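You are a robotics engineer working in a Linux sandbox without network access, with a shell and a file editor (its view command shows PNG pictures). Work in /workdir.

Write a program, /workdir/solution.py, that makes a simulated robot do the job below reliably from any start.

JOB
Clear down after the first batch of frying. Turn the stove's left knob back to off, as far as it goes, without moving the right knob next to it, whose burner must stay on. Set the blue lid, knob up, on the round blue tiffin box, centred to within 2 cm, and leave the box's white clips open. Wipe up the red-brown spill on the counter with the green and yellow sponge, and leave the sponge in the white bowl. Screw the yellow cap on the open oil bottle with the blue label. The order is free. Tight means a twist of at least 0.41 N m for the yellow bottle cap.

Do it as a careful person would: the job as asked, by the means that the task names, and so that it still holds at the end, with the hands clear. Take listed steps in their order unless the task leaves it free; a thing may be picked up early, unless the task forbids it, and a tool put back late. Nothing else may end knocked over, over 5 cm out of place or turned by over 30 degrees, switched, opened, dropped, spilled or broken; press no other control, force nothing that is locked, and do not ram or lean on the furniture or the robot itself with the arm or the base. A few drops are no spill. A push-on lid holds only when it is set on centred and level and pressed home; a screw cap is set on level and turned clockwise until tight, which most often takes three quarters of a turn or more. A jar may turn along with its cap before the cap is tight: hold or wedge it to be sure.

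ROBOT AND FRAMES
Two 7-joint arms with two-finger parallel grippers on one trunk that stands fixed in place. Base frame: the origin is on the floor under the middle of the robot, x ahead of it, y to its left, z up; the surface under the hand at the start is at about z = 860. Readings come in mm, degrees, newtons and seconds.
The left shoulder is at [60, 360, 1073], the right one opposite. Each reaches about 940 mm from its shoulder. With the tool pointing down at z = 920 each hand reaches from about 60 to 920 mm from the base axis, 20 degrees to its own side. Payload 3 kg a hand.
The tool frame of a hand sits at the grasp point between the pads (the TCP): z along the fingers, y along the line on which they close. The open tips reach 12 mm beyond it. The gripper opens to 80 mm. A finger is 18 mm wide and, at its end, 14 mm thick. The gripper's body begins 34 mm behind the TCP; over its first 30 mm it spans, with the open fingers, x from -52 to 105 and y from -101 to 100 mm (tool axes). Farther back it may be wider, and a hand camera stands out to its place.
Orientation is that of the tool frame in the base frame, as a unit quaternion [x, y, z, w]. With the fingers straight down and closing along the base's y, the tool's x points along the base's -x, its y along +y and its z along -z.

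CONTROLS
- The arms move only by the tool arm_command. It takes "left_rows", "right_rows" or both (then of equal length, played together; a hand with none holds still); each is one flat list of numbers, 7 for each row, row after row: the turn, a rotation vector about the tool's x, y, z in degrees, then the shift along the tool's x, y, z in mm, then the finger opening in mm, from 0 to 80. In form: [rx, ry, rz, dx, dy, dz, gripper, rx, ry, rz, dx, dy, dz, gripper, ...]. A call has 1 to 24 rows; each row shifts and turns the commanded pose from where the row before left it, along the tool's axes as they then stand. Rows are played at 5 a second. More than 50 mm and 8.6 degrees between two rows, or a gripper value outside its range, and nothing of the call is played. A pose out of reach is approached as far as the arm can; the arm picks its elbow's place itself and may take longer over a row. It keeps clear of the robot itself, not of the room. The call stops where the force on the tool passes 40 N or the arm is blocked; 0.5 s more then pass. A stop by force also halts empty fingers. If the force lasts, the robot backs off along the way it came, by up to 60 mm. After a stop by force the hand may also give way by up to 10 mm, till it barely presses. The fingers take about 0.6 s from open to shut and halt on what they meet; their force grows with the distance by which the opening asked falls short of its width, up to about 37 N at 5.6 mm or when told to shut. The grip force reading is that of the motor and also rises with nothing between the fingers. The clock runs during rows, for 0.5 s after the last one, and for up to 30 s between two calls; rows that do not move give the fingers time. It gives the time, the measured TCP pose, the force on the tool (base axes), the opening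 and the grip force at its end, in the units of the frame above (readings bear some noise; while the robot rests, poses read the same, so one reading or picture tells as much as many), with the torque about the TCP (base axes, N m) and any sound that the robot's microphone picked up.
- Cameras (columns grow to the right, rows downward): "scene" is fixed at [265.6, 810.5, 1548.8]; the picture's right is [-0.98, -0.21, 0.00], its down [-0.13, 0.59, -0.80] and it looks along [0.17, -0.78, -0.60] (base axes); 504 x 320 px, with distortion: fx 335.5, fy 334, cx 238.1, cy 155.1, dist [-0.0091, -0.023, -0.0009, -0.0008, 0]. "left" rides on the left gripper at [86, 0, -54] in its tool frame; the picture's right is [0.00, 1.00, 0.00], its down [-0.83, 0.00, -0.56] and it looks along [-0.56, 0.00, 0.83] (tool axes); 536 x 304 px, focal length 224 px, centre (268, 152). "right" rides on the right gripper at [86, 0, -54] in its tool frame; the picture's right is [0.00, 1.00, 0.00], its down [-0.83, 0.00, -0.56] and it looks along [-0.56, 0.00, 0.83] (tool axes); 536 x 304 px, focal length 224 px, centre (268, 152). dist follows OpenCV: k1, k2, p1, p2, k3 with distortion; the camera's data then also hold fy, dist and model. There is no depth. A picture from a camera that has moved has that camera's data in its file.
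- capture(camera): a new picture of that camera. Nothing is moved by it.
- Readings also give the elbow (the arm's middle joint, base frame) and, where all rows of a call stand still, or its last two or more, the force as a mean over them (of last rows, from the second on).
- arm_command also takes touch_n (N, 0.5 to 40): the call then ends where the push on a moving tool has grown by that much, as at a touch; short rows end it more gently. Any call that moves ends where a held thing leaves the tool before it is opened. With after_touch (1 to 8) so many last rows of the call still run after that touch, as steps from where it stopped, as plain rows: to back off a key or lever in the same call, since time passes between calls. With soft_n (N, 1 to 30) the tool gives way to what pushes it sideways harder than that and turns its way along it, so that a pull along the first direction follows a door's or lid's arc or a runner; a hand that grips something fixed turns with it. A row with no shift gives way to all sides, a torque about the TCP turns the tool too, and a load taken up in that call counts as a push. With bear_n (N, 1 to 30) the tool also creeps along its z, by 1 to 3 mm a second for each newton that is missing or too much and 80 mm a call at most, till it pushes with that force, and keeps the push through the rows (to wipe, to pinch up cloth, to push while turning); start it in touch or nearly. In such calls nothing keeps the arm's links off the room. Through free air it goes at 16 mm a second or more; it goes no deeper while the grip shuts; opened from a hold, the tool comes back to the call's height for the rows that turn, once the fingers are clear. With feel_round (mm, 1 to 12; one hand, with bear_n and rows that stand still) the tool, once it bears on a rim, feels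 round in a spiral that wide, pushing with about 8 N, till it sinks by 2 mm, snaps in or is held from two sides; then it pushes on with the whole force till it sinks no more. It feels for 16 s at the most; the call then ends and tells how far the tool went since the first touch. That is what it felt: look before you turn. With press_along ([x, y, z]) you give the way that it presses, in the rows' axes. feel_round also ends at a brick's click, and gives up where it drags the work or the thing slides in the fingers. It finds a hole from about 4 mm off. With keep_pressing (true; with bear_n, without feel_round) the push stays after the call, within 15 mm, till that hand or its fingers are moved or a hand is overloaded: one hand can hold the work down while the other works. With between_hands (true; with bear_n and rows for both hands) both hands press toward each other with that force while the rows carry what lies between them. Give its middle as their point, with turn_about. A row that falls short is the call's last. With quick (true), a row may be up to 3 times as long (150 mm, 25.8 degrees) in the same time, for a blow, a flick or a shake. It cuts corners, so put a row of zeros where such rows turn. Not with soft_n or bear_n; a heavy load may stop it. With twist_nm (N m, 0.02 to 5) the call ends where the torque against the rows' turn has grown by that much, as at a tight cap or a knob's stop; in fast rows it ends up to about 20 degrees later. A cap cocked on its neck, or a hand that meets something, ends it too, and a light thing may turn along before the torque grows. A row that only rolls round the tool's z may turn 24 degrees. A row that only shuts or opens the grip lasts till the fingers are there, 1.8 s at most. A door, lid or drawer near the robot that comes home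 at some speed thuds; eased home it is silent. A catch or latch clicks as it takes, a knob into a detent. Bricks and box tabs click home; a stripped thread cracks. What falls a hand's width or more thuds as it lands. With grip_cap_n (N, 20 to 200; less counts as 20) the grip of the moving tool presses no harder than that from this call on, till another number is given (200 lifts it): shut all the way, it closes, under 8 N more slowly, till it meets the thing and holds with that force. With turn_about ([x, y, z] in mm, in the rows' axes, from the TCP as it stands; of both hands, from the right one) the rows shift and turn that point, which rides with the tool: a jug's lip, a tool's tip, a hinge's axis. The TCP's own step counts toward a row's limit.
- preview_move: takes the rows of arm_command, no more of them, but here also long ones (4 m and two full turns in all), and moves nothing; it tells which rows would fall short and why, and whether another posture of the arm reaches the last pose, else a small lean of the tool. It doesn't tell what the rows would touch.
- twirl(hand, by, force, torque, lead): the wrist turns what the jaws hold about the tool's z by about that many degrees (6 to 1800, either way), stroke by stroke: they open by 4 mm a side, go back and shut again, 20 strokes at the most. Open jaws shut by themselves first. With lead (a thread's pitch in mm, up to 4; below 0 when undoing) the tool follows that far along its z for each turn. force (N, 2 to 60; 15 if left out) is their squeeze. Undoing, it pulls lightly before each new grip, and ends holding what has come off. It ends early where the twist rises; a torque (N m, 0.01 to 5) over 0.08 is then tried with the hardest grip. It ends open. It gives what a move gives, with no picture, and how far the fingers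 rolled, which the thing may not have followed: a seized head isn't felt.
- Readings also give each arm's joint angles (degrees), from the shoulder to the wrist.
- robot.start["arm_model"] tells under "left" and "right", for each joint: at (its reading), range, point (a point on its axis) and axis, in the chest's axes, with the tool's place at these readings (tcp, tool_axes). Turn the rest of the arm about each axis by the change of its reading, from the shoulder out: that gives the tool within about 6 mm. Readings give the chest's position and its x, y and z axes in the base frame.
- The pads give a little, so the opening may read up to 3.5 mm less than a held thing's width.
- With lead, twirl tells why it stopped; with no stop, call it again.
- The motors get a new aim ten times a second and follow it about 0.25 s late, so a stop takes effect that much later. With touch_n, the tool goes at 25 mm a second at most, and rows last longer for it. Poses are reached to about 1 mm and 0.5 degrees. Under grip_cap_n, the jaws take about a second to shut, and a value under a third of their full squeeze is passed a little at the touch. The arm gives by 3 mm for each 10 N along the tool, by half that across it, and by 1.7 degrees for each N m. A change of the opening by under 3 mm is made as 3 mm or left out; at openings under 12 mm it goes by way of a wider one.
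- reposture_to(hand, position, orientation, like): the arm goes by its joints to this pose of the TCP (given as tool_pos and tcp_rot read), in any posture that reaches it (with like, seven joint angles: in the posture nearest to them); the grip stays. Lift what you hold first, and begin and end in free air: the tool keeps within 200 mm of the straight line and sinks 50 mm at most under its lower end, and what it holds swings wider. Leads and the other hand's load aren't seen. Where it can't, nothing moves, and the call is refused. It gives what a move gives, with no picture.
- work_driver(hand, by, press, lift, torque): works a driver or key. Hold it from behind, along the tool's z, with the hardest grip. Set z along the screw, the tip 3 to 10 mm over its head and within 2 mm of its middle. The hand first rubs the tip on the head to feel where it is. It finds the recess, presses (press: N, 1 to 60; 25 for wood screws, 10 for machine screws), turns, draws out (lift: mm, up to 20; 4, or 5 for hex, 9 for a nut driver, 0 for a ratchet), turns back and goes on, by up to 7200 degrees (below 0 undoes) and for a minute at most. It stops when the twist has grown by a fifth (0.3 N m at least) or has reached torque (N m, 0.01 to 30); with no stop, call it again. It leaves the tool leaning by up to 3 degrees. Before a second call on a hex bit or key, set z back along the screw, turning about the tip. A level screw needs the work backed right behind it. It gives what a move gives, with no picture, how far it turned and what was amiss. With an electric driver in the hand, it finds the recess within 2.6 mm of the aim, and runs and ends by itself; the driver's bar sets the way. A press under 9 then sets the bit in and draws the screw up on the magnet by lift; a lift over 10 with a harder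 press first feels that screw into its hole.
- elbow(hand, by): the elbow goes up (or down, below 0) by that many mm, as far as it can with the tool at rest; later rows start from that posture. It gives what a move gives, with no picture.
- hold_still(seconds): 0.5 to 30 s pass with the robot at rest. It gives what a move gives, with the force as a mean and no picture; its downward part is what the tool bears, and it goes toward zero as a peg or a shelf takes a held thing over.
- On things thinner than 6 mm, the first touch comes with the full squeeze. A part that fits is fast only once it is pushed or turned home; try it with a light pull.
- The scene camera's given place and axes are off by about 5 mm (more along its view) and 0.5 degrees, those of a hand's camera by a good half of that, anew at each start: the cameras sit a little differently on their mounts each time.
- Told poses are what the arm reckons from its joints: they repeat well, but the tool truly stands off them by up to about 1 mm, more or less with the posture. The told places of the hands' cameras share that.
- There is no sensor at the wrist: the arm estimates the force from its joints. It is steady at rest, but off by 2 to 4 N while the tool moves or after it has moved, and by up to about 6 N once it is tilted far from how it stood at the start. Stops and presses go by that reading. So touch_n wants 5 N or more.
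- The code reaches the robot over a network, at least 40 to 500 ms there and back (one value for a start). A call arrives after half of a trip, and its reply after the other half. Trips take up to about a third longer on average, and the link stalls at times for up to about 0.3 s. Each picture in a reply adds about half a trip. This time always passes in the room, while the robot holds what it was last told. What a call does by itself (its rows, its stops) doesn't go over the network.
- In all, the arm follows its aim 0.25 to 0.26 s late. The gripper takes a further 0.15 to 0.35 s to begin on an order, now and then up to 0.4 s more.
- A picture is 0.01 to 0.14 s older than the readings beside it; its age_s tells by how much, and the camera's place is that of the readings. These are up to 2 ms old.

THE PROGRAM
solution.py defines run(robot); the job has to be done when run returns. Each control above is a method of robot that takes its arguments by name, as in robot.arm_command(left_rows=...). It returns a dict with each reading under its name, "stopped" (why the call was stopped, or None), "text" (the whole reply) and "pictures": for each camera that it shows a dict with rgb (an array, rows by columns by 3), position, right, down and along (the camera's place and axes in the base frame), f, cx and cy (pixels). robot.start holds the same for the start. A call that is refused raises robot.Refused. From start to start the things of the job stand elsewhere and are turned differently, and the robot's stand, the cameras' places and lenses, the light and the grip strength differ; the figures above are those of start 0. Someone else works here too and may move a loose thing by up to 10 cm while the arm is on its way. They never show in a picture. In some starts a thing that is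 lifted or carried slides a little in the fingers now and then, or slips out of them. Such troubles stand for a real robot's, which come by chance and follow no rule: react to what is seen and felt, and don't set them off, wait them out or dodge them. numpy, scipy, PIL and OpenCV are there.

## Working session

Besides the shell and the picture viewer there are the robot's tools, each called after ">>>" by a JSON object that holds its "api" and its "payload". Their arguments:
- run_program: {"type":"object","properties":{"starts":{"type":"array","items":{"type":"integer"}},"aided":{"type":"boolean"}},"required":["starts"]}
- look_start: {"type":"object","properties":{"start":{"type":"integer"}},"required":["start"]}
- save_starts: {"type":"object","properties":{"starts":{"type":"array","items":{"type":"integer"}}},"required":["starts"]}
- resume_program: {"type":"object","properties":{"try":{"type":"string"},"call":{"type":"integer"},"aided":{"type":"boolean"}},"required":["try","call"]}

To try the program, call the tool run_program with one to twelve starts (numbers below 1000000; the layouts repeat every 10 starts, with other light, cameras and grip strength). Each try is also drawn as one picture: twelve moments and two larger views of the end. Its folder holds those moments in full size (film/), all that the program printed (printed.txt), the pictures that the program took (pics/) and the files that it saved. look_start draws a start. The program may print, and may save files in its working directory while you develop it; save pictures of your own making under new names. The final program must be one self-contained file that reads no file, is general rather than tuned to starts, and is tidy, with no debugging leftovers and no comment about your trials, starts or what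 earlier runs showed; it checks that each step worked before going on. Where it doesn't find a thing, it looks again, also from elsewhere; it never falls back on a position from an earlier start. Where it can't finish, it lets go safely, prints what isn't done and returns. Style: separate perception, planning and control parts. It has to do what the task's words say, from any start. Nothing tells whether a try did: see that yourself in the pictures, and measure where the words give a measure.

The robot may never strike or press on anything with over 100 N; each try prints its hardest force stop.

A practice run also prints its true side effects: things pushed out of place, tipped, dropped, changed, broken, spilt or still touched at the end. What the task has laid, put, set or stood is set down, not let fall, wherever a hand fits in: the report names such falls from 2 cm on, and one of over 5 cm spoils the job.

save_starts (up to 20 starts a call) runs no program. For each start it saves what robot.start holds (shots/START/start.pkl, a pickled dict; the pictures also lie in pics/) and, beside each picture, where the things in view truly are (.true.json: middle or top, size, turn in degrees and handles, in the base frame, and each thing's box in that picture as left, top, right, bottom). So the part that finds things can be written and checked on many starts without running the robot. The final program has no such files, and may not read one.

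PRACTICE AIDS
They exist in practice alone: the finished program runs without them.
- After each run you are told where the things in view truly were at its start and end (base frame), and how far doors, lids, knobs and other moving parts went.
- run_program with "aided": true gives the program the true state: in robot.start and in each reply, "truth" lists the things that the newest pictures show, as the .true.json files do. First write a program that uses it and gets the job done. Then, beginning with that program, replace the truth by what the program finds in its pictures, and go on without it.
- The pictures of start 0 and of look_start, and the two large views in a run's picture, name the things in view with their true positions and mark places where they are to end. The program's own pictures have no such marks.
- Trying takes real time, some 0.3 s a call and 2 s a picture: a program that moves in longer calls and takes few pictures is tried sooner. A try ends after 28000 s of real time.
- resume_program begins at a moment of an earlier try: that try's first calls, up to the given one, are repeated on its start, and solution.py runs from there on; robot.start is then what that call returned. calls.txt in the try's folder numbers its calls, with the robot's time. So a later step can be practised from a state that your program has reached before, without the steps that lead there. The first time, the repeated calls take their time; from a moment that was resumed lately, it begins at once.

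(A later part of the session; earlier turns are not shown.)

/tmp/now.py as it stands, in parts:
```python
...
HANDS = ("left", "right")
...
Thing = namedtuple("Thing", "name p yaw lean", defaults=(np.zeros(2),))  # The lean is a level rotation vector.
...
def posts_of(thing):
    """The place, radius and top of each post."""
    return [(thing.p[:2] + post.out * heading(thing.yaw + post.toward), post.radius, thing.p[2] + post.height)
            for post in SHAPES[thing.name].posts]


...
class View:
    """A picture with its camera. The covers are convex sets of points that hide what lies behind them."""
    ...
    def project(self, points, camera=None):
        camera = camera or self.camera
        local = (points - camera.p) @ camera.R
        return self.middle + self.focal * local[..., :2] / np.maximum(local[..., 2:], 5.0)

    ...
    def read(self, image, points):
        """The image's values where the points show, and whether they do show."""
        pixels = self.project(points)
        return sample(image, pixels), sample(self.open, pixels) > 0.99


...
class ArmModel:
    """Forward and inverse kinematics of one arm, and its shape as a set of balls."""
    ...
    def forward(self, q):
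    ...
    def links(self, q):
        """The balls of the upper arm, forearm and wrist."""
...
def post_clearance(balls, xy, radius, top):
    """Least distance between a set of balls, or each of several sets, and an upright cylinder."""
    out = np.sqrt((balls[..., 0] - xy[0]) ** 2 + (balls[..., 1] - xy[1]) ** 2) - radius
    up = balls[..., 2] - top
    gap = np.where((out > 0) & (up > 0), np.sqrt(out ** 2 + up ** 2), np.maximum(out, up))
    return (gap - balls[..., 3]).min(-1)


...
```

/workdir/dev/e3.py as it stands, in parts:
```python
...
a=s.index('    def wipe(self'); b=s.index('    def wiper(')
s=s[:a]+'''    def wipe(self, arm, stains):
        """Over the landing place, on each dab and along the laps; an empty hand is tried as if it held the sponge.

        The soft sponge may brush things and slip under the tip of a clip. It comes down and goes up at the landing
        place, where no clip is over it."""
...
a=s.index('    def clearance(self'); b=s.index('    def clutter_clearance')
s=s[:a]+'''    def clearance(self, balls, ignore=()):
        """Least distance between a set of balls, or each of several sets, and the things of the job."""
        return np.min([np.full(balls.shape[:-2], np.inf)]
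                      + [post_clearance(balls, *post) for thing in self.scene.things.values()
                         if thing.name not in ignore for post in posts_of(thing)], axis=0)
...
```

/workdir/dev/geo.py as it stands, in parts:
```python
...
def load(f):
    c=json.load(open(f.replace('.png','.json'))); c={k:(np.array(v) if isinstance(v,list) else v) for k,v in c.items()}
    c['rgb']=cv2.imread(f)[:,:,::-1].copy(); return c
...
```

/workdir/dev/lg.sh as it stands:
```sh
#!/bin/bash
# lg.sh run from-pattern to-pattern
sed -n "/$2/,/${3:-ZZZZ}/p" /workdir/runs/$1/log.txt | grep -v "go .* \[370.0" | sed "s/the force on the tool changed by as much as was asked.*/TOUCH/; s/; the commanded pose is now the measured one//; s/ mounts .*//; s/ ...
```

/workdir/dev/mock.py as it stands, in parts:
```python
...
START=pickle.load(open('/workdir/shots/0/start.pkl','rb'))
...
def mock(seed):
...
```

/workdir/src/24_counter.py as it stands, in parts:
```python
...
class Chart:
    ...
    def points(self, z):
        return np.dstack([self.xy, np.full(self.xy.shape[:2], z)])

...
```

>>> {"api": "run_program", "payload": {"starts": [300,302,301,308,305,307], "aided": true}}

```text
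start 300: the program ran to its end; ended at 625 s after 286 calls; force stops 0; side effects: tiffin was pushed out of place; picture: runs/049_start300/film.png
truly, at the start (base frame, mm): left stove knob middle [934.0, 5.0, 906.0], turned to 90.0 degrees (shut 0.0, open 170.0); tiffin lid middle [325.0, 308.0, 879.0], turned 164.0 degrees; blue tiffin box middle [626.0, 216.0, 903.0], turned -175.0 degrees; sponge middle [319.0, 7.0, 876.0]; blue oil bottle middle [406.0, -117.0, 961.0], turned -8.0 degrees; right stove knob middle [934.0, -85.0, 906.0], turned to 90.0 degrees (shut 0.0, open 170.0); front tiffin clip middle [667.0, 307.0, 906.0], turned to 100.0 degrees (shut 0.0, open 100.0); back tiffin clip middle [694.0, 144.0, 906.0], turned to 100.0 degrees (shut 0.0, open 100.0); side tiffin clip middle [528.0, 200.0, 906.0], turned to 100.0 degrees (shut 0.0, open 100.0); kadai pan middle [674.0, -240.0, 908.0], turned -90.0 degrees; mustard cup middle [602.0, -401.0, 885.0], turned -90.0 degrees; coriander cup middle [663.0, -411.0, 885.0], turned -90.0 degrees; spice spoon middle [687.0, -481.0, 907.0], turned -110.0 degrees; cumin cup middle [563.0, -449.0, 885.0], turned -90.0 degrees; chilli cup middle [624.0, -459.0, 885.0], turned -90.0 degrees; round spice box middle [624.0, -459.0, 890.0], turned -90.0 degrees
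truly, at the end (base frame, mm): left stove knob middle [934.0, 5.0, 906.0], turned to -0.0 degrees (shut 0.0, open 170.0); tiffin lid middle [762.0, 116.0, 960.0], turned 53.0 degrees; blue tiffin box middle [762.0, 116.0, 903.0], turned -175.0 degrees; sponge middle [383.0, -388.0, 900.0]; mixing bowl top [385.0, -388.0, 868.0], turned -125.0 degrees; blue oil bottle middle [407.0, -117.0, 961.0], turned -14.0 degrees; right stove knob middle [934.0, -85.0, 906.0], turned to 90.0 degrees (shut 0.0, open 170.0); yellow bottle cap middle [407.0, -117.0, 1057.0], turned -41.0 degrees; cereal bowl middle [385.0, -388.0, 894.0], turned -125.0 degrees
truly, parts that move: left stove knob turns from 0 (shut) to 170 (open) degrees: 90 at the start, -0 to 90 on the way, -0 at the end; right stove knob turns from 0 (shut) to 170 (open) degrees: 90 at the start, 90 to 90 on the way, 90 at the end; front tiffin clip turns from 0 (shut) to 100 (open) degrees: 100 at the start, 100 to 100 on the way, 100 at the end; back tiffin clip turns from 0 (shut) to 100 (open) degrees: 100 at the start, 100 to 100 on the way, 100 at the end; side tiffin clip turns from 0 (shut) to 100 (open) degrees: 100 at the start, 100 to 100 on the way, 100 at the end; left counter cupboard door turns from 0 (shut) to 108 (open) degrees: 0 at the start, 0 to 0 on the way, 0 at the end; top counter unit drawer slides from 0 (shut) to 475 (open) mm: 0 at the start, 0 to 0 on the way, 0 at the end
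Done: calibrate the hand cameras.
layout 0 box
box [627. 215. 860.] -> [760. 110. 860.]
  slide box [627. 215. 860.] [760. 110. 860.]
Done: make it harder.
  slide box [760. 112. 860.] [760. 242. 860.]
Done: turn the left knob off.
Done: wipe up the spill.
Done: leave the sponge in the bowl.
Done: screw the cap on the oil bottle.
  slide box [760. 244. 860.] [760. 112. 860.]
Done: put back what was in the way.
Done: set the lid on the box.
calls 286 cpu 157

start 302: the program ran to its end; ended at 600 s after 274 calls; force stops 0; side effects: tiffin was pushed out of place; picture: runs/049_start302/film.png
truly, at the start (base frame, mm): left stove knob middle [934.0, 105.0, 906.0], turned to 90.0 degrees (shut 0.0, open 170.0); tiffin lid middle [455.0, 273.0, 879.0], turned -45.0 degrees; blue tiffin box middle [762.0, 283.0, 903.0], turned 23.0 degrees; sponge middle [387.0, 59.0, 876.0]; mixing bowl top [345.0, -338.0, 868.0], turned 9.0 degrees; blue oil bottle middle [436.0, -71.0, 961.0], turned 99.0 degrees; right stove knob middle [934.0, 15.0, 906.0], turned to 90.0 degrees (shut 0.0, open 170.0); back tiffin clip middle [675.0, 331.0, 906.0], turned to 100.0 degrees (shut 0.0, open 100.0); kadai pan middle [674.0, -140.0, 908.0], turned -90.0 degrees; cereal bowl middle [345.0, -338.0, 894.0], turned 9.0 degrees; mustard cup middle [602.0, -301.0, 885.0], turned -90.0 degrees; cumin cup middle [562.0, -350.0, 885.0], turned -90.0 degrees
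truly, at the end (base frame, mm): left stove knob middle [934.0, 105.0, 906.0], turned to -0.0 degrees (shut 0.0, open 170.0); tiffin lid middle [763.0, 212.0, 960.0], turned -45.0 degrees; blue tiffin box middle [762.0, 212.0, 903.0], turned 31.0 degrees; sponge middle [345.0, -338.0, 900.0]; mixing bowl top [345.0, -338.0, 868.0], turned 9.0 degrees; blue oil bottle middle [435.0, -70.0, 961.0], turned 103.0 degrees; right stove knob middle [934.0, 15.0, 906.0], turned to 90.0 degrees (shut 0.0, open 170.0); yellow bottle cap middle [435.0, -70.0, 1057.0], turned -80.0 degrees; cereal bowl middle [345.0, -338.0, 894.0], turned 9.0 degrees
truly, parts that move: left stove knob turns from 0 (shut) to 170 (open) degrees: 90 at the start, -0 to 90 on the way, -0 at the end; right stove knob turns from 0 (shut) to 170 (open) degrees: 90 at the start, 90 to 90 on the way, 90 at the end; back tiffin clip turns from 0 (shut) to 100 (open) degrees: 100 at the start, 100 to 100 on the way, 100 at the end; front tiffin clip turns from 0 (shut) to 100 (open) degrees: 100 at the start, 100 to 100 on the way, 100 at the end; side tiffin clip turns from 0 (shut) to 100 (open) degrees: 100 at the start, 100 to 100 on the way, 100 at the end; left counter cupboard door turns from 0 (shut) to 108 (open) degrees: 0 at the start, 0 to 0 on the way, 0 at the end
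Done: calibrate the hand cameras.
layout 2 box
box [764. 282. 861.] -> [760. 210. 861.]
  slide box [764. 282. 861.] [760. 210. 861.]
Done: make it harder.
  slide box [761. 216. 861.] [761. 296. 861.]
Done: turn the left knob off.
Done: wipe up the spill.
Done: leave the sponge in the bowl.
Done: screw the cap on the oil bottle.
  slide box [763. 300. 861.] [761. 216. 861.]
Done: put back what was in the way.
Done: set the lid on the box.
calls 274 cpu 152

start 301: the program ran to its end; ended at 68 s after 38 calls; force stops 0; side effects: sponge was laid on the spill, not wiped over it; picture: runs/049_start301/film.png
truly, at the start (base frame, mm): left stove knob middle [934.0, 55.0, 906.0], turned to 90.0 degrees (shut 0.0, open 170.0); tiffin lid middle [320.0, 211.0, 879.0], turned 171.0 degrees; blue tiffin box middle [570.0, 243.0, 903.0], turned 57.0 degrees; sponge middle [318.0, 76.0, 876.0]; mixing bowl top [396.0, -414.0, 868.0], turned 163.0 degrees; blue oil bottle middle [314.0, -173.0, 961.0], turned 41.0 degrees; right stove knob middle [934.0, -35.0, 906.0], turned to 90.0 degrees (shut 0.0, open 170.0); back tiffin clip middle [471.0, 235.0, 906.0], turned to 100.0 degrees (shut 0.0, open 100.0); front tiffin clip middle [615.0, 154.0, 906.0], turned to 100.0 degrees (shut 0.0, open 100.0); side tiffin clip middle [619.0, 330.0, 906.0], turned to 100.0 degrees (shut 0.0, open 100.0); cereal bowl middle [396.0, -414.0, 894.0], turned 163.0 degrees; mustard cup middle [602.0, -351.0, 885.0], turned -90.0 degrees; cumin cup middle [562.0, -400.0, 885.0], turned -90.0 degrees; kadai pan middle [674.0, -190.0, 908.0], turned -90.0 degrees
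truly, at the end (base frame, mm): left stove knob middle [934.0, 55.0, 906.0], turned to 90.0 degrees (shut 0.0, open 170.0); tiffin lid middle [320.0, 211.0, 879.0], turned 171.0 degrees; blue tiffin box middle [570.0, 243.0, 903.0], turned 57.0 degrees; sponge middle [318.0, 76.0, 876.0]; mixing bowl top [396.0, -414.0, 868.0], turned 163.0 degrees; blue oil bottle middle [314.0, -173.0, 961.0], turned 41.0 degrees; right stove knob middle [934.0, -35.0, 906.0], turned to 90.0 degrees (shut 0.0, open 170.0); back tiffin clip middle [471.0, 235.0, 906.0], turned to 100.0 degrees (shut 0.0, open 100.0); cereal bowl middle [396.0, -414.0, 894.0], turned 163.0 degrees
truly, parts that move: left stove knob turns from 0 (shut) to 170 (open) degrees: 90 at the start, 90 to 90 on the way, 90 at the end; right stove knob turns from 0 (shut) to 170 (open) degrees: 90 at the start, 90 to 90 on the way, 90 at the end; back tiffin clip turns from 0 (shut) to 100 (open) degrees: 100 at the start, 100 to 100 on the way, 100 at the end; front tiffin clip turns from 0 (shut) to 100 (open) degrees: 100 at the start, 100 to 100 on the way, 100 at the end; side tiffin clip turns from 0 (shut) to 100 (open) degrees: 100 at the start, 100 to 100 on the way, 100 at the end
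Done: calibrate the hand cameras.
layout 1 bottle
Traceback (most recent call last):
  File "solution.py", line 1951, in run
    try: _run(robot)
         ~~~~^^^^^^^
  File "solution.py", line 1855, in run
    step(worker)
    ~~~~^^^^^^^^
  File "solution.py", line 1942, in g
    try: f(w)
         ~^^^
  File "solution.py", line 1986, in _harder
    to = next(p for p in c if P.has_room(b._replace(p=p)) and m(p) <= 0 and P.slider(w.arms, b, p, 0))
StopIteration

calls 38 cpu 102

start 308: the program ran to its end; ended at 896 s after 390 calls; force stops 0; side effects: oil bottle was pushed out of place; sponge was laid on the spill, not wiped over it; picture: runs/049_start308/film.png
truly, at the start (base frame, mm): left stove knob middle [934.0, 105.0, 906.0], turned to 90.0 degrees (shut 0.0, open 170.0); tiffin lid middle [401.0, 318.0, 879.0], turned 81.0 degrees; blue tiffin box middle [658.0, 301.0, 903.0], turned -18.0 degrees; sponge middle [306.0, 165.0, 876.0]; mixing bowl top [416.0, -320.0, 868.0], turned 95.0 degrees; blue oil bottle middle [400.0, -71.0, 961.0], turned -170.0 degrees; right stove knob middle [934.0, 15.0, 906.0], turned to 90.0 degrees (shut 0.0, open 170.0); front tiffin clip middle [584.0, 234.0, 906.0], turned to 100.0 degrees (shut 0.0, open 100.0); back tiffin clip middle [624.0, 395.0, 906.0], turned to 100.0 degrees (shut 0.0, open 100.0); kadai pan middle [674.0, -140.0, 908.0], turned -90.0 degrees; cereal bowl middle [416.0, -320.0, 894.0], turned 95.0 degrees; yellow bottle cap middle [320.0, -30.0, 868.0], turned -90.0 degrees; side tiffin clip middle [755.0, 277.0, 906.0], turned to 100.0 degrees (shut 0.0, open 100.0)
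truly, at the end (base frame, mm): left stove knob middle [934.0, 105.0, 906.0], turned to -0.0 degrees (shut 0.0, open 170.0); tiffin lid middle [660.0, 301.0, 960.0], turned 81.0 degrees; blue tiffin box middle [658.0, 301.0, 903.0], turned -18.0 degrees; sponge middle [415.0, -320.0, 901.0]; mixing bowl top [416.0, -320.0, 868.0], turned 95.0 degrees; blue oil bottle middle [428.0, 20.0, 961.0], turned -166.0 degrees; right stove knob middle [934.0, 15.0, 906.0], turned to 90.0 degrees (shut 0.0, open 170.0); yellow bottle cap middle [428.0, 20.0, 1057.0], turned -82.0 degrees; cereal bowl middle [416.0, -320.0, 894.0], turned 95.0 degrees; front tiffin clip middle [584.0, 234.0, 906.0], turned to 100.0 degrees (shut 0.0, open 100.0)
truly, parts that move: left stove knob turns from 0 (shut) to 170 (open) degrees: 90 at the start, -0 to 90 on the way, -0 at the end; right stove knob turns from 0 (shut) to 170 (open) degrees: 90 at the start, 90 to 90 on the way, 90 at the end; front tiffin clip turns from 0 (shut) to 100 (open) degrees: 100 at the start, 100 to 100 on the way, 100 at the end; back tiffin clip turns from 0 (shut) to 100 (open) degrees: 100 at the start, 100 to 100 on the way, 100 at the end; side tiffin clip turns from 0 (shut) to 100 (open) degrees: 100 at the start, 100 to 100 on the way, 100 at the end; left counter cupboard door turns from 0 (shut) to 108 (open) degrees: 0 at the start, 0 to 0 on the way, 0 at the end
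Done: calibrate the hand cameras.
layout 8 bottle
bottle [401. -69. 861.] -> [430.  20. 861.]
  slide bottle [401. -69. 861.] [430.  20. 861.]
Done: make it harder.
Done: turn the left knob off.
  slide bottle [428.  19. 861.] [388.  89. 861.]
  elbow right [ 88.   4. -24. 106.   2.  70.  94.] [ 88.   4. -24. 106.   2.  70.  94.] [0.  0.3 1. ]
Trying to wipe up the spill: the right hand was stopped short: stopped in row 5 (right hand): the arm was blocked (forearm on something outside); the commanded pose is now the measured one.
Trying to wipe up the spill: the right hand was stopped short: stopped in row 5 (right hand): the arm was blocked (forearm on something outside); the commanded pose is now the measured one.
Trying to wipe up the spill: the right hand was stopped short: stopped in row 5 (right hand): the arm was blocked (forearm on something outside); the commanded pose is now the measured one.
Trying to wipe up the spill: the right hand was stopped short: stopped in row 5 (right hand): the arm was blocked (forearm on something outside); the commanded pose is now the measured one.
Trying to wipe up the spill: the right hand was stopped short: stopped in row 5 (right hand): the arm was blocked (forearm on something outside); the commanded pose is now the measured one.
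Trying to wipe up the spill: the right hand was stopped short: stopped in row 5 (right hand): the arm was blocked (forearm on something outside); the commanded pose is now the measured one.
Trying to wipe up the spill: the right hand was stopped short: stopped in row 5 (right hand): the arm was blocked (forearm on something outside); the commanded pose is now the measured one.
NOT DONE: wipe up the spill.
Done: leave the sponge in the bowl.
Done: screw the cap on the oil bottle.
  slide bottle [390.  90. 861.] [428.  19. 861.]
Done: put back what was in the way.
Done: set the lid on the box.
calls 390 cpu 523

start 305: the program ran to its end; ended at 459 s after 214 calls; force stops 0; side effects: none; picture: runs/049_start305/film.png
truly, at the start (base frame, mm): left stove knob middle [934.0, 55.0, 906.0], turned to 90.0 degrees (shut 0.0, open 170.0); tiffin lid middle [309.0, 357.0, 879.0], turned 19.0 degrees; blue tiffin box middle [668.0, 266.0, 903.0], turned -76.0 degrees; sponge middle [365.0, 98.0, 876.0]; blue oil bottle middle [314.0, -169.0, 961.0], turned -83.0 degrees; right stove knob middle [934.0, -35.0, 906.0], turned to 90.0 degrees (shut 0.0, open 170.0); front tiffin clip middle [572.0, 294.0, 906.0], turned to 100.0 degrees (shut 0.0, open 100.0); side tiffin clip middle [698.0, 171.0, 906.0], turned to 100.0 degrees (shut 0.0, open 100.0); back tiffin clip middle [730.0, 344.0, 906.0], turned to 100.0 degrees (shut 0.0, open 100.0); yellow bottle cap middle [320.0, -80.0, 868.0], turned -90.0 degrees; kadai pan middle [674.0, -190.0, 908.0], turned -90.0 degrees
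truly, at the end (base frame, mm): left stove knob middle [934.0, 55.0, 906.0], turned to -0.0 degrees (shut 0.0, open 170.0); tiffin lid middle [668.0, 266.0, 960.0], turned 23.0 degrees; blue tiffin box middle [668.0, 266.0, 903.0], turned -76.0 degrees; sponge middle [315.0, -395.0, 901.0]; mixing bowl top [317.0, -397.0, 868.0], turned -38.0 degrees; blue oil bottle middle [315.0, -168.0, 961.0], turned -80.0 degrees; right stove knob middle [934.0, -35.0, 906.0], turned to 90.0 degrees (shut 0.0, open 170.0); yellow bottle cap middle [315.0, -168.0, 1057.0], turned -83.0 degrees; cereal bowl middle [317.0, -397.0, 894.0], turned -38.0 degrees; front tiffin clip middle [572.0, 294.0, 906.0], turned to 100.0 degrees (shut 0.0, open 100.0)
truly, parts that move: left stove knob turns from 0 (shut) to 170 (open) degrees: 90 at the start, -0 to 90 on the way, -0 at the end; right stove knob turns from 0 (shut) to 170 (open) degrees: 90 at the start, 90 to 90 on the way, 90 at the end; front tiffin clip turns from 0 (shut) to 100 (open) degrees: 100 at the start, 100 to 100 on the way, 100 at the end; side tiffin clip turns from 0 (shut) to 100 (open) degrees: 100 at the start, 100 to 100 on the way, 100 at the end; back tiffin clip turns from 0 (shut) to 100 (open) degrees: 100 at the start, 100 to 100 on the way, 100 at the end; top counter unit drawer slides from 0 (shut) to 475 (open) mm: 0 at the start, 0 to 0 on the way, 0 at the end; left counter cupboard door turns from 0 (shut) to 108 (open) degrees: 0 at the start, 0 to 0 on the way, 0 at the end
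Done: calibrate the hand cameras.
layout 5 elbow
Done: make it harder.
Done: turn the left knob off.
  elbow right [ 82.  -2. -26. 113.  -1.  69. -85.] [ 82.  -2. -26. 113.  -1.  69. -85.] [ 0.   0.2 -0.4]
Done: wipe up the spill.
Done: leave the sponge in the bowl.
  elbow right [ 20. -16.  30. 126.   9.  68.  35.] [ 20. -16.  30. 126.   9.  68.  35.] [ 0.   0.1 -0.5]
Done: screw the cap on the oil bottle.
Done: put back what was in the way.
Done: set the lid on the box.
calls 214 cpu 112

start 307: the program ran to its end; ended at 454 s after 219 calls; force stops 0; side effects: none; picture: runs/049_start307/film.png
truly, at the start (base frame, mm): left stove knob middle [934.0, 105.0, 906.0], turned to 90.0 degrees (shut 0.0, open 170.0); tiffin lid middle [385.0, 274.0, 879.0], turned 87.0 degrees; blue tiffin box middle [599.0, 272.0, 903.0], turned 19.0 degrees; sponge middle [311.0, 110.0, 876.0]; blue oil bottle middle [358.0, -104.0, 961.0], turned -94.0 degrees; right stove knob middle [934.0, 15.0, 906.0], turned to 90.0 degrees (shut 0.0, open 170.0); kadai pan middle [674.0, -140.0, 908.0], turned -90.0 degrees; mustard cup middle [602.0, -301.0, 885.0], turned -90.0 degrees; back tiffin clip middle [515.0, 326.0, 906.0], turned to 100.0 degrees (shut 0.0, open 100.0); coriander cup middle [663.0, -311.0, 885.0], turned -90.0 degrees; front tiffin clip middle [580.0, 174.0, 906.0], turned to 100.0 degrees (shut 0.0, open 100.0); salt jar lid middle [879.0, -156.0, 967.0], turned -90.0 degrees; spice spoon middle [687.0, -381.0, 907.0], turned -110.0 degrees; chilli cup middle [624.0, -359.0, 885.0], turned -90.0 degrees; cumin cup middle [563.0, -349.0, 885.0], turned -90.0 degrees; round spice box middle [624.0, -359.0, 890.0], turned -90.0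 degrees
truly, at the end (base frame, mm): left stove knob middle [934.0, 105.0, 906.0], turned to -0.0 degrees (shut 0.0, open 170.0); tiffin lid middle [601.0, 272.0, 960.0], turned 87.0 degrees; blue tiffin box middle [599.0, 272.0, 903.0], turned 19.0 degrees; sponge middle [317.0, -316.0, 900.0]; mixing bowl top [318.0, -315.0, 868.0], turned -141.0 degrees; blue oil bottle middle [358.0, -104.0, 961.0], turned -94.0 degrees; right stove knob middle [934.0, 15.0, 906.0], turned to 90.0 degrees (shut 0.0, open 170.0); yellow bottle cap middle [358.0, -104.0, 1057.0], turned -95.0 degrees; cereal bowl middle [318.0, -315.0, 894.0], turned -141.0 degrees; back tiffin clip middle [515.0, 326.0, 906.0], turned to 100.0 degrees (shut 0.0, open 100.0)
truly, parts that move: left stove knob turns from 0 (shut) to 170 (open) degrees: 90 at the start, -0 to 90 on the way, -0 at the end; right stove knob turns from 0 (shut) to 170 (open) degrees: 90 at the start, 90 to 90 on the way, 90 at the end; back tiffin clip turns from 0 (shut) to 100 (open) degrees: 100 at the start, 100 to 100 on the way, 100 at the end; front tiffin clip turns from 0 (shut) to 100 (open) degrees: 100 at the start, 100 to 100 on the way, 100 at the end; side tiffin clip turns from 0 (shut) to 100 (open) degrees: 100 at the start, 100 to 100 on the way, 100 at the end; left counter cupboard door turns from 0 (shut) to 108 (open) degrees: 0 at the start, 0 to 0 on the way, 0 at the end
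Done: calibrate the hand cameras.
layout 7 right
Done: make it harder.
Done: turn the left knob off.
Done: wipe up the spill.
Done: leave the sponge in the bowl.
Done: screw the cap on the oil bottle.
Done: put back what was in the way.
Done: set the lid on the box.
calls 219 cpu 89
```

```bash
cd /workdir && grep -n "elbow" runs/049_start305/log.txt runs/049_start308/log.txt | cut -c1-400; W=260 dev/lg.sh 049_start308 "= wipe up" "ZZZ" | grep -v "note\|shot" | sed -n 18,75p
```

```text
runs/049_start305/log.txt:164:85 t180 elbow r n0 {'by': 150} [364.2, 97.0, 1124.2] gap 33.7 9.7 F [1.0, -1.0, -0.0] q [82, -2, -25, 112, 0, 69, -85] right hand out of reach, approached as far as the arm can: row 1
runs/049_start305/log.txt:261:159 t330 elbow r n0 {'by': 150} [349.4, 21.2, 1124.2] gap 32.0 22.1 F [-1.0, -0.0, -0.0] q [20, -16, 29, 126, 9, 68, 35] right hand out of reach, approached as far as the arm can: row 1
runs/049_start308/log.txt:221:116 t259 elbow r n0 {'by': 150} [304.6, 165.9, 1126.1] gap 34.0 8.6 F [-2.0, -1.0, 0.0] q [88, 3, -24, 105, 1, 70, 93] right hand out of reach, approached as far as the arm can: row 1
99 t213 r n1 {'grip_cap_n': 200.0} [386.3,84.1,964.4] gap 80.0 0.0 F [0,2,2] q [38,6,8,147,153,61,10] 
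100 t215 r n7  [353.1,-10.2,974] gap 80.0 0.0 F [1,1,1] q [34,-7,5,164,146,65,13] 
101 t216 r n4  [352.6,-10.2,1126.8] gap 80.0 0.1 F [1,2,1] q [39,-33,5,160,137,41,35] 
102 t220 repos r n0  [370.4,-310.2,1290.8] gap 80.0 0.0 F [-1,2,2] q [8,-32,0,115,1,108,8] 
   go right merit 6 [308,165.9,884.8] yaw -30 tilt 0 [93,4,-30,105,2,70,92]
105 t242 repos r n0  [308.3,166,1126.1] gap 80.0 0.1 F [0,-0,-1] q [91,4,-27,105,2,71,92] 
107 t245 r n7  [306,164.9,964.9] gap 80.0 0.1 F [-1,1,3] q [87,13,-23,118,7,49,89] 
109 t247 r n2  [304.2,165.1,916.6] gap 80.0 0.0 F [2,-0,3] q [89,18,-25,120,11,43,86] 
111 t248 r n1  [305.1,165.3,917] gap 80.0 0.2 F [2,-0,2] q [89,18,-25,120,11,43,86] 
112 t250 r n8 {'touch_n': 10} [305.1,166.4,885] gap 80.0 0.1 F [-1,0,2] q [88,22,-23,120,13,40,84] 
113 t254 r n1 {'grip_cap_n': 25.0} [305.1,166.2,885.9] gap 33.2 9.8 F [-1,0,4] q [88,22,-23,120,13,39,85] 
114 t256 r n4  [304.4,165.8,929.6] gap 34.0 8.9 F [-2,-1,-2] q [89,17,-24,120,10,44,87] 
115 t258 r n8  [304.6,165.6,1125.1] gap 34.0 8.7 F [-1,-1,0] q [88,4,-24,106,1,70,93] 
116 t259 elbow r n0 {'by': 150} [304.6,165.9,1126.1] gap 34.0 8.6 F [-2,-1,0] q [88,3,-24,105,1,70,93] right hand out of reach,approached as far as the arm can: row 1
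   go right merit -36 [510.2,54.9,885.9] yaw -75 tilt 0 [65,22,-24,112,12,47,109]
118 t266 r n19  [509.9,54.9,930.5] gap 34.0 8.7 F [-0,-0,0] q [75,24,-35,112,18,48,105] 
119 t268 r n5  [511,56.3,903.6] gap 34.0 8.7 F [-1,1,0] q [74,27,-33,112,21,45,103] the right forearm leant on something,up to 21 N;stops so far: 1;stopped in row 5 (right hand): the arm was blocked (forearm on something outside)
TROUBLE the right hand was stopped short: stopped in row 5 (right hand): the arm was blocked (forearm on something outside)
120 t269 l n1 {'grip_cap_n': 200.0} [369.6,309.8,1291.3] gap 79.8 0.1 F [-1,1,1] q [7,-32,0,115,1,108,8] stops so far: 1
   go right merit 20 [603.1,63.8,885.9] yaw -35 tilt 0 [65,38,-33,92,24,56,58]
121 t274 r n16  [602,63.4,927] gap 34.0 8.2 F [-1,-0,1] q [61,36,-28,92,20,55,61] stops so far: 1
122 t275 r n2  [602.6,64.1,901.6] gap 34.0 8.2 F [-2,-0,2] q [60,38,-27,93,21,53,60] stops so far: 1
123 t275 r n1  [602.9,64.3,899.2] gap 34.0 9.2 F [-2,-1,2] q [60,38,-27,93,20,53,60] stops so far: 1
124 t279 r n16 {'touch_n': 6.0} [603.6,64.6,886.1] gap 33.5 9.7 F [-2,-0,5] q [60,40,-26,92,21,52,60] stops so far: 1;stopped in row 14 (right hand): TOUCH
125 t280 r n1 {'grip_cap_n': 200.0} [602.7,64.4,884] gap 71.5 0.1 F [-1,0,2] q [60,40,-26,92,21,52,60] stops so far: 1
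126 t282 r n5  [603.1,63.6,944.6] gap 71.5 0.0 F [-1,0,0] q [60,35,-27,91,18,57,62] stops so far: 1
127 t283 r n5  [602.4,63.3,1126.9] gap 71.5 0.3 F [-1,-1,0] q [59,27,-28,75,13,80,65] stops so far: 1
128 t286 repos r n0  [369.8,-310,1290.7] gap 71.5 0.0 F [-0,-1,0] q [7,-32,0,115,1,108,8] stops so far: 1
===== wipe up the spill after call 128
   find_stains (1616,[499.9,81.7])
   go right merit 21 [605,63,884.8] yaw 144 tilt 0 [37,25,0,75,0,79,-106]
131 t305 repos r n0  [604.3,63.4,1126.4] gap 71.5 0.0 F [-1,0,1] q [38,25,0,75,0,79,-106] stops so far: 1
133 t308 r n7  [604.3,62.4,965.1] gap 79.5 0.0 F [-0,0,2] q [39,30,-1,91,1,58,-106] stops so far: 1
135 t310 r n2  [604.4,63.1,916.3] gap 79.5 0.1 F [-0,-1,1] q [38,34,0,93,0,53,-106] stops so far: 1
137 t311 r n1  [604.3,63,916.8] gap 79.5 0.0 F [-0,-1,0] q [38,33,0,93,0,52,-106] stops so far: 1
138 t313 r n8 {'touch_n': 10} [604.2,63,884.9] gap 79.5 0.1 F [-1,-1,2] q [38,36,0,93,0,49,-106] stops so far: 1
139 t316 r n1 {'grip_cap_n': 25.0} [604.1,63.4,885.2] gap 33.0 10.2 F [-1,-2,3] q [38,36,0,93,0,49,-106] stops so far: 1
140 t317 r n4  [604.2,63.2,929.2] gap 34.0 8.7 F [-0,1,-0] q [37,32,0,92,0,54,-106] stops so far: 1
   go right merit -10 [504.8,81.2,885.2] yaw 120 tilt 0 [44,21,0,111,0,47,-75]
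142 t323 r n13  [499.8,75.8,928.9] gap 34.0 9.6 F [-0,2,2] q [46,21,-2,111,1,47,-76] stops so far: 1
143 t325 r n5  [502.4,78.8,905.5] gap 34.0 9.2 F [-0,-1,1] q [46,24,-1,111,1,43,-76] the right forearm leant on something,up to 31 N;stops so far: 2;stopped in row 5 (right hand): the arm was blocked (forearm on something outside)
TROUBLE the right hand was stopped short: stopped in row 5 (right hand): the arm was blocked (forearm on something outside)
144 t325 l n1 {'grip_cap_n': 200.0} [369.6,309.9,1291.3] gap 79.8 0.0 F [-1,1,-1] q [7,-32,0,115,1,108,8] stops so far: 2
   go right merit 24 [603,84.5,885.2] yaw 140 tilt 1 [40,35,-1,89,1,54,-101]
145 t329 r n13  [603,84.3,924.2] gap 34.0 8.8 F [-2,-1,2] q [39,35,0,89,1,54,-101] stops so far: 2
146 t330 r n2  [603.5,84.1,898.8] gap 34.0 8.9 F [-1,-0,1] q [39,37,0,90,0,51,-101] stops so far: 2
147 t334 r n17 {'touch_n': 6.0} [604,85.1,883.8] gap 34.0 9.4 F [-1,-1,3] q [39,38,0,90,0,50,-101] stops so far: 2;stopped in row 15 (right hand): TOUCH
148 t335 r n1 {'grip_cap_n': 200.0} [602.8,84.7,882.7] gap 72.0 0.1 F [-0,-1,1] q [39,38,0,90,0,50,-101] stops so far: 2
149 t336 r n4  [603.2,83.3,943.1] gap 72.0 0.0 F [0,1,-0] q [38,33,0,89,0,56,-101] stops so far: 2
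150 t338 r n5  [603,83.2,1124.8] gap 72.0 0.1 F [-2,-2,-1] q [37,27,2,72,0,79,-100] stops so far: 2
151 t341 repos r n0  [370.4,-310.2,1290.6] gap 72.0 0.1 F [1,1,1] q [8,-32,0,115,1,108,8] stops so far: 2
===== wipe up the spill after call 151
   find_stains (1533,[499.1,81.9])
   go right merit 24 [603.1,84.3,884.8] yaw -41 tilt 0 [39,28,0,71,0,80,80]
154 t361 repos r n0  [602.6,84.7,1126.2] gap 72.0 0.1 F [1,0,-1] q [38,28,1,71,0,81,80] stops so far: 2
156 t364 r n7  [602,84.6,965.3] gap 80.0 0.1 F [-2,-2,2] q [38,32,1,87,-1,59,80] stops so far: 2
158 t366 r n2  [600.9,84.2,916.7] gap 80.0 0.1 F [-1,-0,1] q [38,36,1,89,-1,54,80] stops so far: 2
160 t367 r n1  [601,84.3,916.8] gap 80.0 0.1 F [-1,-0,1] q [38,36,1,89,-1,54,80] stops so far: 2
```

View /workdir/runs/049_start308/film.png

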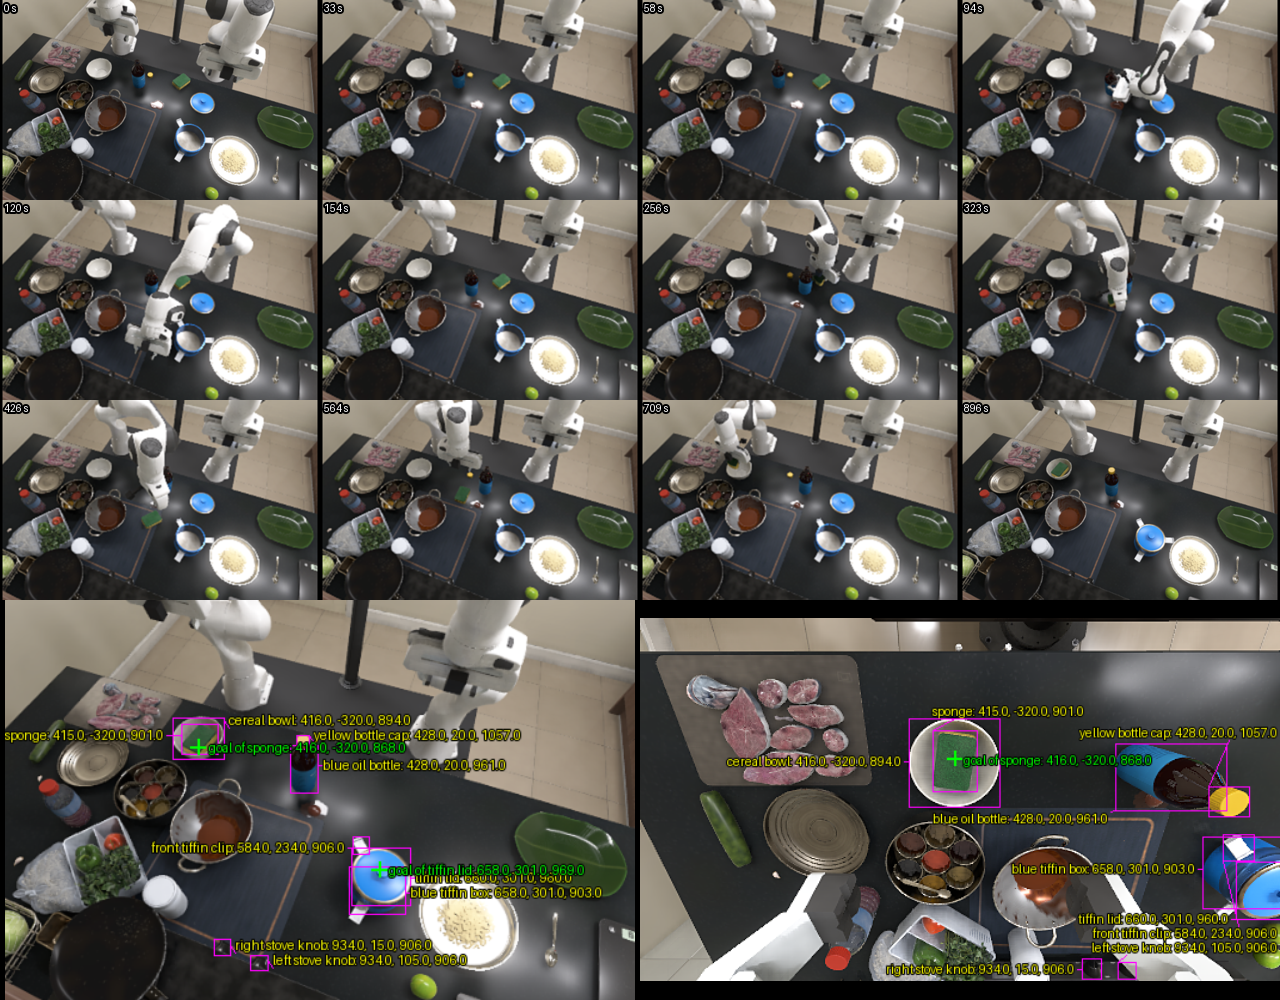

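```bash
cd /workdir && ls runs/049_start308/film runs/049_start308/pics | head -30; grep -n "TROUBLE" -B1 runs/049_start308/log.txt | grep leant | cut -c1-150; grep "note bottle" runs/049_start308/log.txt | sed -n 20,24p; cat > dev/m8.py <<'E'
import sys; __name__='x'; exec(open('/workdir/dev/mock.py').read())
np.set_printoptions(precision=2,suppress=True,linewidth=150)
for h in HANDS:
    M=ArmModel(START,h); print(h); print(np.c_[M.points,M.axes]); print(M.links(M.rest).round())
M=ArmModel(START,'right')
for q in ([46,24,-1,111,1,43,-76],[74,27,-33,112,21,45,103]):
    q=np.array(q,float); L=M.links(q); print(M.forward(q)[0].p)
    for b in L[6:]: print(b.round(), [round(float(post_clearance(b[None],*p))) for p in posts_of(Thing('bottle',np.array([390,90,860.]),0))])
E
python dev/m8.py; grep -ln "links" dev/*.py
```

```text
runs/049_start308/film:
00_0s.png
01_33s.png
02_58s.png
03_94s.png
04_120s.png
05_154s.png
06_256s.png
07_323s.png
08_426s.png
09_564s.png
10_709s.png
11_896s.png

runs/049_start308/pics:
000_left.json
000_left.png
000_right.json
000_right.png
000_scene.json
000_scene.png
003_left.json
003_left.png
004_right.json
004_right.png
007_left.json
007_left.png
009_left.json
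009_left.png
011_left.json
225-119 t268 arm_c r n5  [511.0, 56.3, 903.6] gap 34.0 8.7 F [-1.0, 1.0, 0.0] q [74, 27, -33, 112, 21, 45, 103] the right forearm leant on something, 
269-143 t325 arm_c r n5  [502.4, 78.8, 905.5] gap 34.0 9.2 F [-0.0, -1.0, 1.0] q [46, 24, -1, 111, 1, 43, -76] the right forearm leant on something, u
312-166 t381 arm_c r n5  [499.2, 76.2, 905.0] gap 33.5 9.4 F [-1.0, 1.0, -1.0] q [43, 23, 1, 111, 0, 44, 105] the right forearm leant on something, up
356-190 t450 arm_c r n5  [501.0, 79.3, 903.2] gap 34.2 9.5 F [0.0, -1.0, 1.0] q [44, 24, 0, 111, 0, 43, -75] the right forearm leant on something, up 
400-214 t516 arm_c r n5  [501.4, 76.7, 905.2] gap 33.5 9.4 F [-1.0, -1.0, 1.0] q [46, 24, -1, 111, 0, 44, -75] the right forearm leant on something, u
445-239 t589 arm_c r n5  [501.1, 79.2, 903.2] gap 33.8 9.1 F [-1.0, -0.0, -1.0] q [38, 24, 7, 111, -4, 43, -71] the right forearm leant on something, 
492-266 t661 arm_c r n5  [502.1, 79.2, 905.1] gap 33.2 9.4 F [-2.0, -1.0, -0.0] q [56, 24, -12, 111, 7, 43, 100] the right forearm leant on something,
   note bottle [389.3, 89.9, 860.8] 0  err [1.3, 0.9, 0.8]
   note bottle [389.4, 89.9, 860.8] 0  err [1.4, 0.9, 0.8]
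   note bottle [387.4, 89.2, 860.8] 0  err [-0.6, 0.2, 0.8]
   note bottle [389.4, 89.9, 860.8] 0  err [1.4, 0.9, 0.8]
   note bottle [389.2, 88.8, 860.8] 0  err [1.2, -0.2, 0.8]
left
[[  60.1   359.8  1072.9     0.      0.     -1.  ]
 [  60.1   359.8  1072.9     0.32    0.95    0.  ]
 [  -4.3   381.3  1381.5     0.2    -0.07   -0.98]
 [  68.2   346.   1399.1     0.43    0.9     0.03]
 [ 420.8   175.4  1427.7    -0.89    0.43    0.14]
 [ 420.8   175.4  1427.7     0.43    0.9     0.  ]
 [ 500.5   137.6  1320.8    -0.      0.      1.  ]]
[[  41.  366. 1165.   68.]
 [  25.  372. 1243.   68.]
 [   9.  377. 1320.   68.]
 [  47.  301. 1398.   62.]
 [  68.  346. 1399.   62.]
 [  90.  391. 1400.   62.]
 [ 126.  316. 1473.   62.]
 [ 170.  295. 1466.   60.]
 [ 215.  273. 1460.   60.]
 [ 236.  214. 1453.   54.]
 [ 263.  167. 1447.   38.]
 [ 295.  141. 1441.   38.]
 [ 333.  118. 1435.   42.]
 [ 387.  105. 1428.   56.]
 [ 406.  144. 1428.   52.]
 [ 426.  186. 1428.   54.]
 [ 461.  156. 1428.   48.]]
right
[[  60.1  -360.2  1072.9     0.      0.      1.  ]
 [  60.1  -360.2  1072.9    -0.13    0.99    0.  ]
 [ -31.2  -371.8  1375.2    -0.29   -0.04    0.96]
 [  44.3  -348.4  1398.9    -0.28    0.96   -0.05]
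 [ 421.   -237.3  1407.6     0.94    0.27   -0.19]
 [ 421.   -237.3  1407.6    -0.27    0.96    0.  ]
 [ 505.4  -213.3  1300.4    -0.     -0.     -1.  ]]
[[  33. -364. 1164.   68.]
 [  10. -367. 1239.   68.]
 [ -13. -369. 1315.   68.]
 [  58. -396. 1401.   62.]
 [  44. -348. 1399.   62.]
 [  30. -300. 1396.   62.]
 [ 109. -326. 1470.   62.]
 [ 156. -312. 1460.   60.]
 [ 204. -299. 1451.   60.]
 [ 258. -330. 1442.   54.]
 [ 309. -347. 1434.   38.]
 [ 350. -346. 1426.   38.]
 [ 394. -339. 1418.   42.]
 [ 442. -312. 1408.   56.]
 [ 431. -271. 1408.   52.]
 [ 418. -226. 1408.   54.]
 [ 463. -225. 1407.   48.]]
[504.07  85.37 911.1 ]
[ 271. -146. 1348.   62.] [359, 343, 334, 313]
[ 296. -121. 1313.   60.] [313, 297, 288, 266]
[ 321.  -96. 1277.   60.] [266, 250, 240, 218]
[ 375. -106. 1245.   54.] [244, 228, 219, 199]
[ 419. -105. 1213.   38.] [234, 220, 212, 194]
[ 446.  -92. 1185.   38.] [207, 194, 187, 172]
[ 472.  -74. 1153.   42.] [174, 162, 156, 145]
[ 491.  -38. 1114.   56.] [118, 108, 104, 98]
[ 461.   -7. 1115.   52.] [94, 80, 73, 62]
[ 428.   27. 1115.   54.] [72, 54, 42, 21]
[ 468.   49. 1116.   48.] [84, 67, 57, 39]
[514.23  63.39 911.31]
[ 226. -105. 1342.   62.] [348, 333, 324, 302]
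[ 257.  -87. 1308.   60.] [304, 288, 278, 256]
[ 289.  -69. 1274.   60.] [257, 241, 231, 208]
[ 339.  -91. 1242.   54.] [236, 221, 212, 191]
[ 382. -101. 1211.   38.] [228, 214, 206, 188]
[ 412.  -95. 1183.   38.] [203, 190, 183, 168]
[ 443.  -83. 1152.   42.] [172, 160, 154, 143]
[ 472.  -53. 1115.   56.] [120, 109, 106, 99]
[ 451.  -15. 1115.   52.] [96, 82, 75, 63]
[ 428.   26. 1116.   54.] [73, 55, 43, 22]
[ 472.   37. 1117.   48.] [89, 73, 63, 47]
dev/hook.py
dev/k2.py
dev/k3.py
dev/knob_opt.py
dev/m5.py
dev/m6.py
dev/m8.py
dev/mock.py
```

```bash
cd /workdir && cat > dev/m9.py <<'E'
import sys,json; __name__='x'; exec(open('/workdir/dev/mock.py').read())
cam=json.load(open('runs/049_start308/pics/000_scene.json')); print(cam.keys())
out=[]
for f,q in (('07_323s',[46,21,-2,111,1,47,-76]),('06_256s',[89,17,-24,120,10,44,87])):
  im=cv2.imread(f'runs/049_start308/film/{f}.png'); print(im.shape); row=[]
  for flip in (0,1,-1):
    M=ArmModel(START,'right'); q=np.array(q,float); pose,points,axes=M.forward(q); L=M.links(q)
    if flip==-1: L[6:,:3]-=2*np.outer((L[6:,:3]-points[5])@axes[5],axes[5])
    V=View(dict(cam,rgb=im,dist=None),np.zeros(6)); k=4
    big=cv2.resize(im,None,fx=k,fy=k,interpolation=cv2.INTER_CUBIC)
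    if flip:
      for b in L[6:]:
        p=V.project(b[:3]); r=b[3]*V.focal[0]/((b[:3]-V.camera.p)@V.camera.R[:,2]); cv2.circle(big,tuple(((p+.5)*k).astype(int).tolist()),int(r*k),(0,0,255),1)
    row.append(big[:560,850:1350])
  out.append(np.hstack(row))
cv2.imwrite('dev/a.png',np.vstack(out))
E
python dev/m9.py
```

```text
dict_keys(['position', 'right', 'down', 'along', 'f', 'cx', 'cy', 'fy', 'dist', 'model', 'age_s'])
(400, 640, 3)
(400, 640, 3)
```

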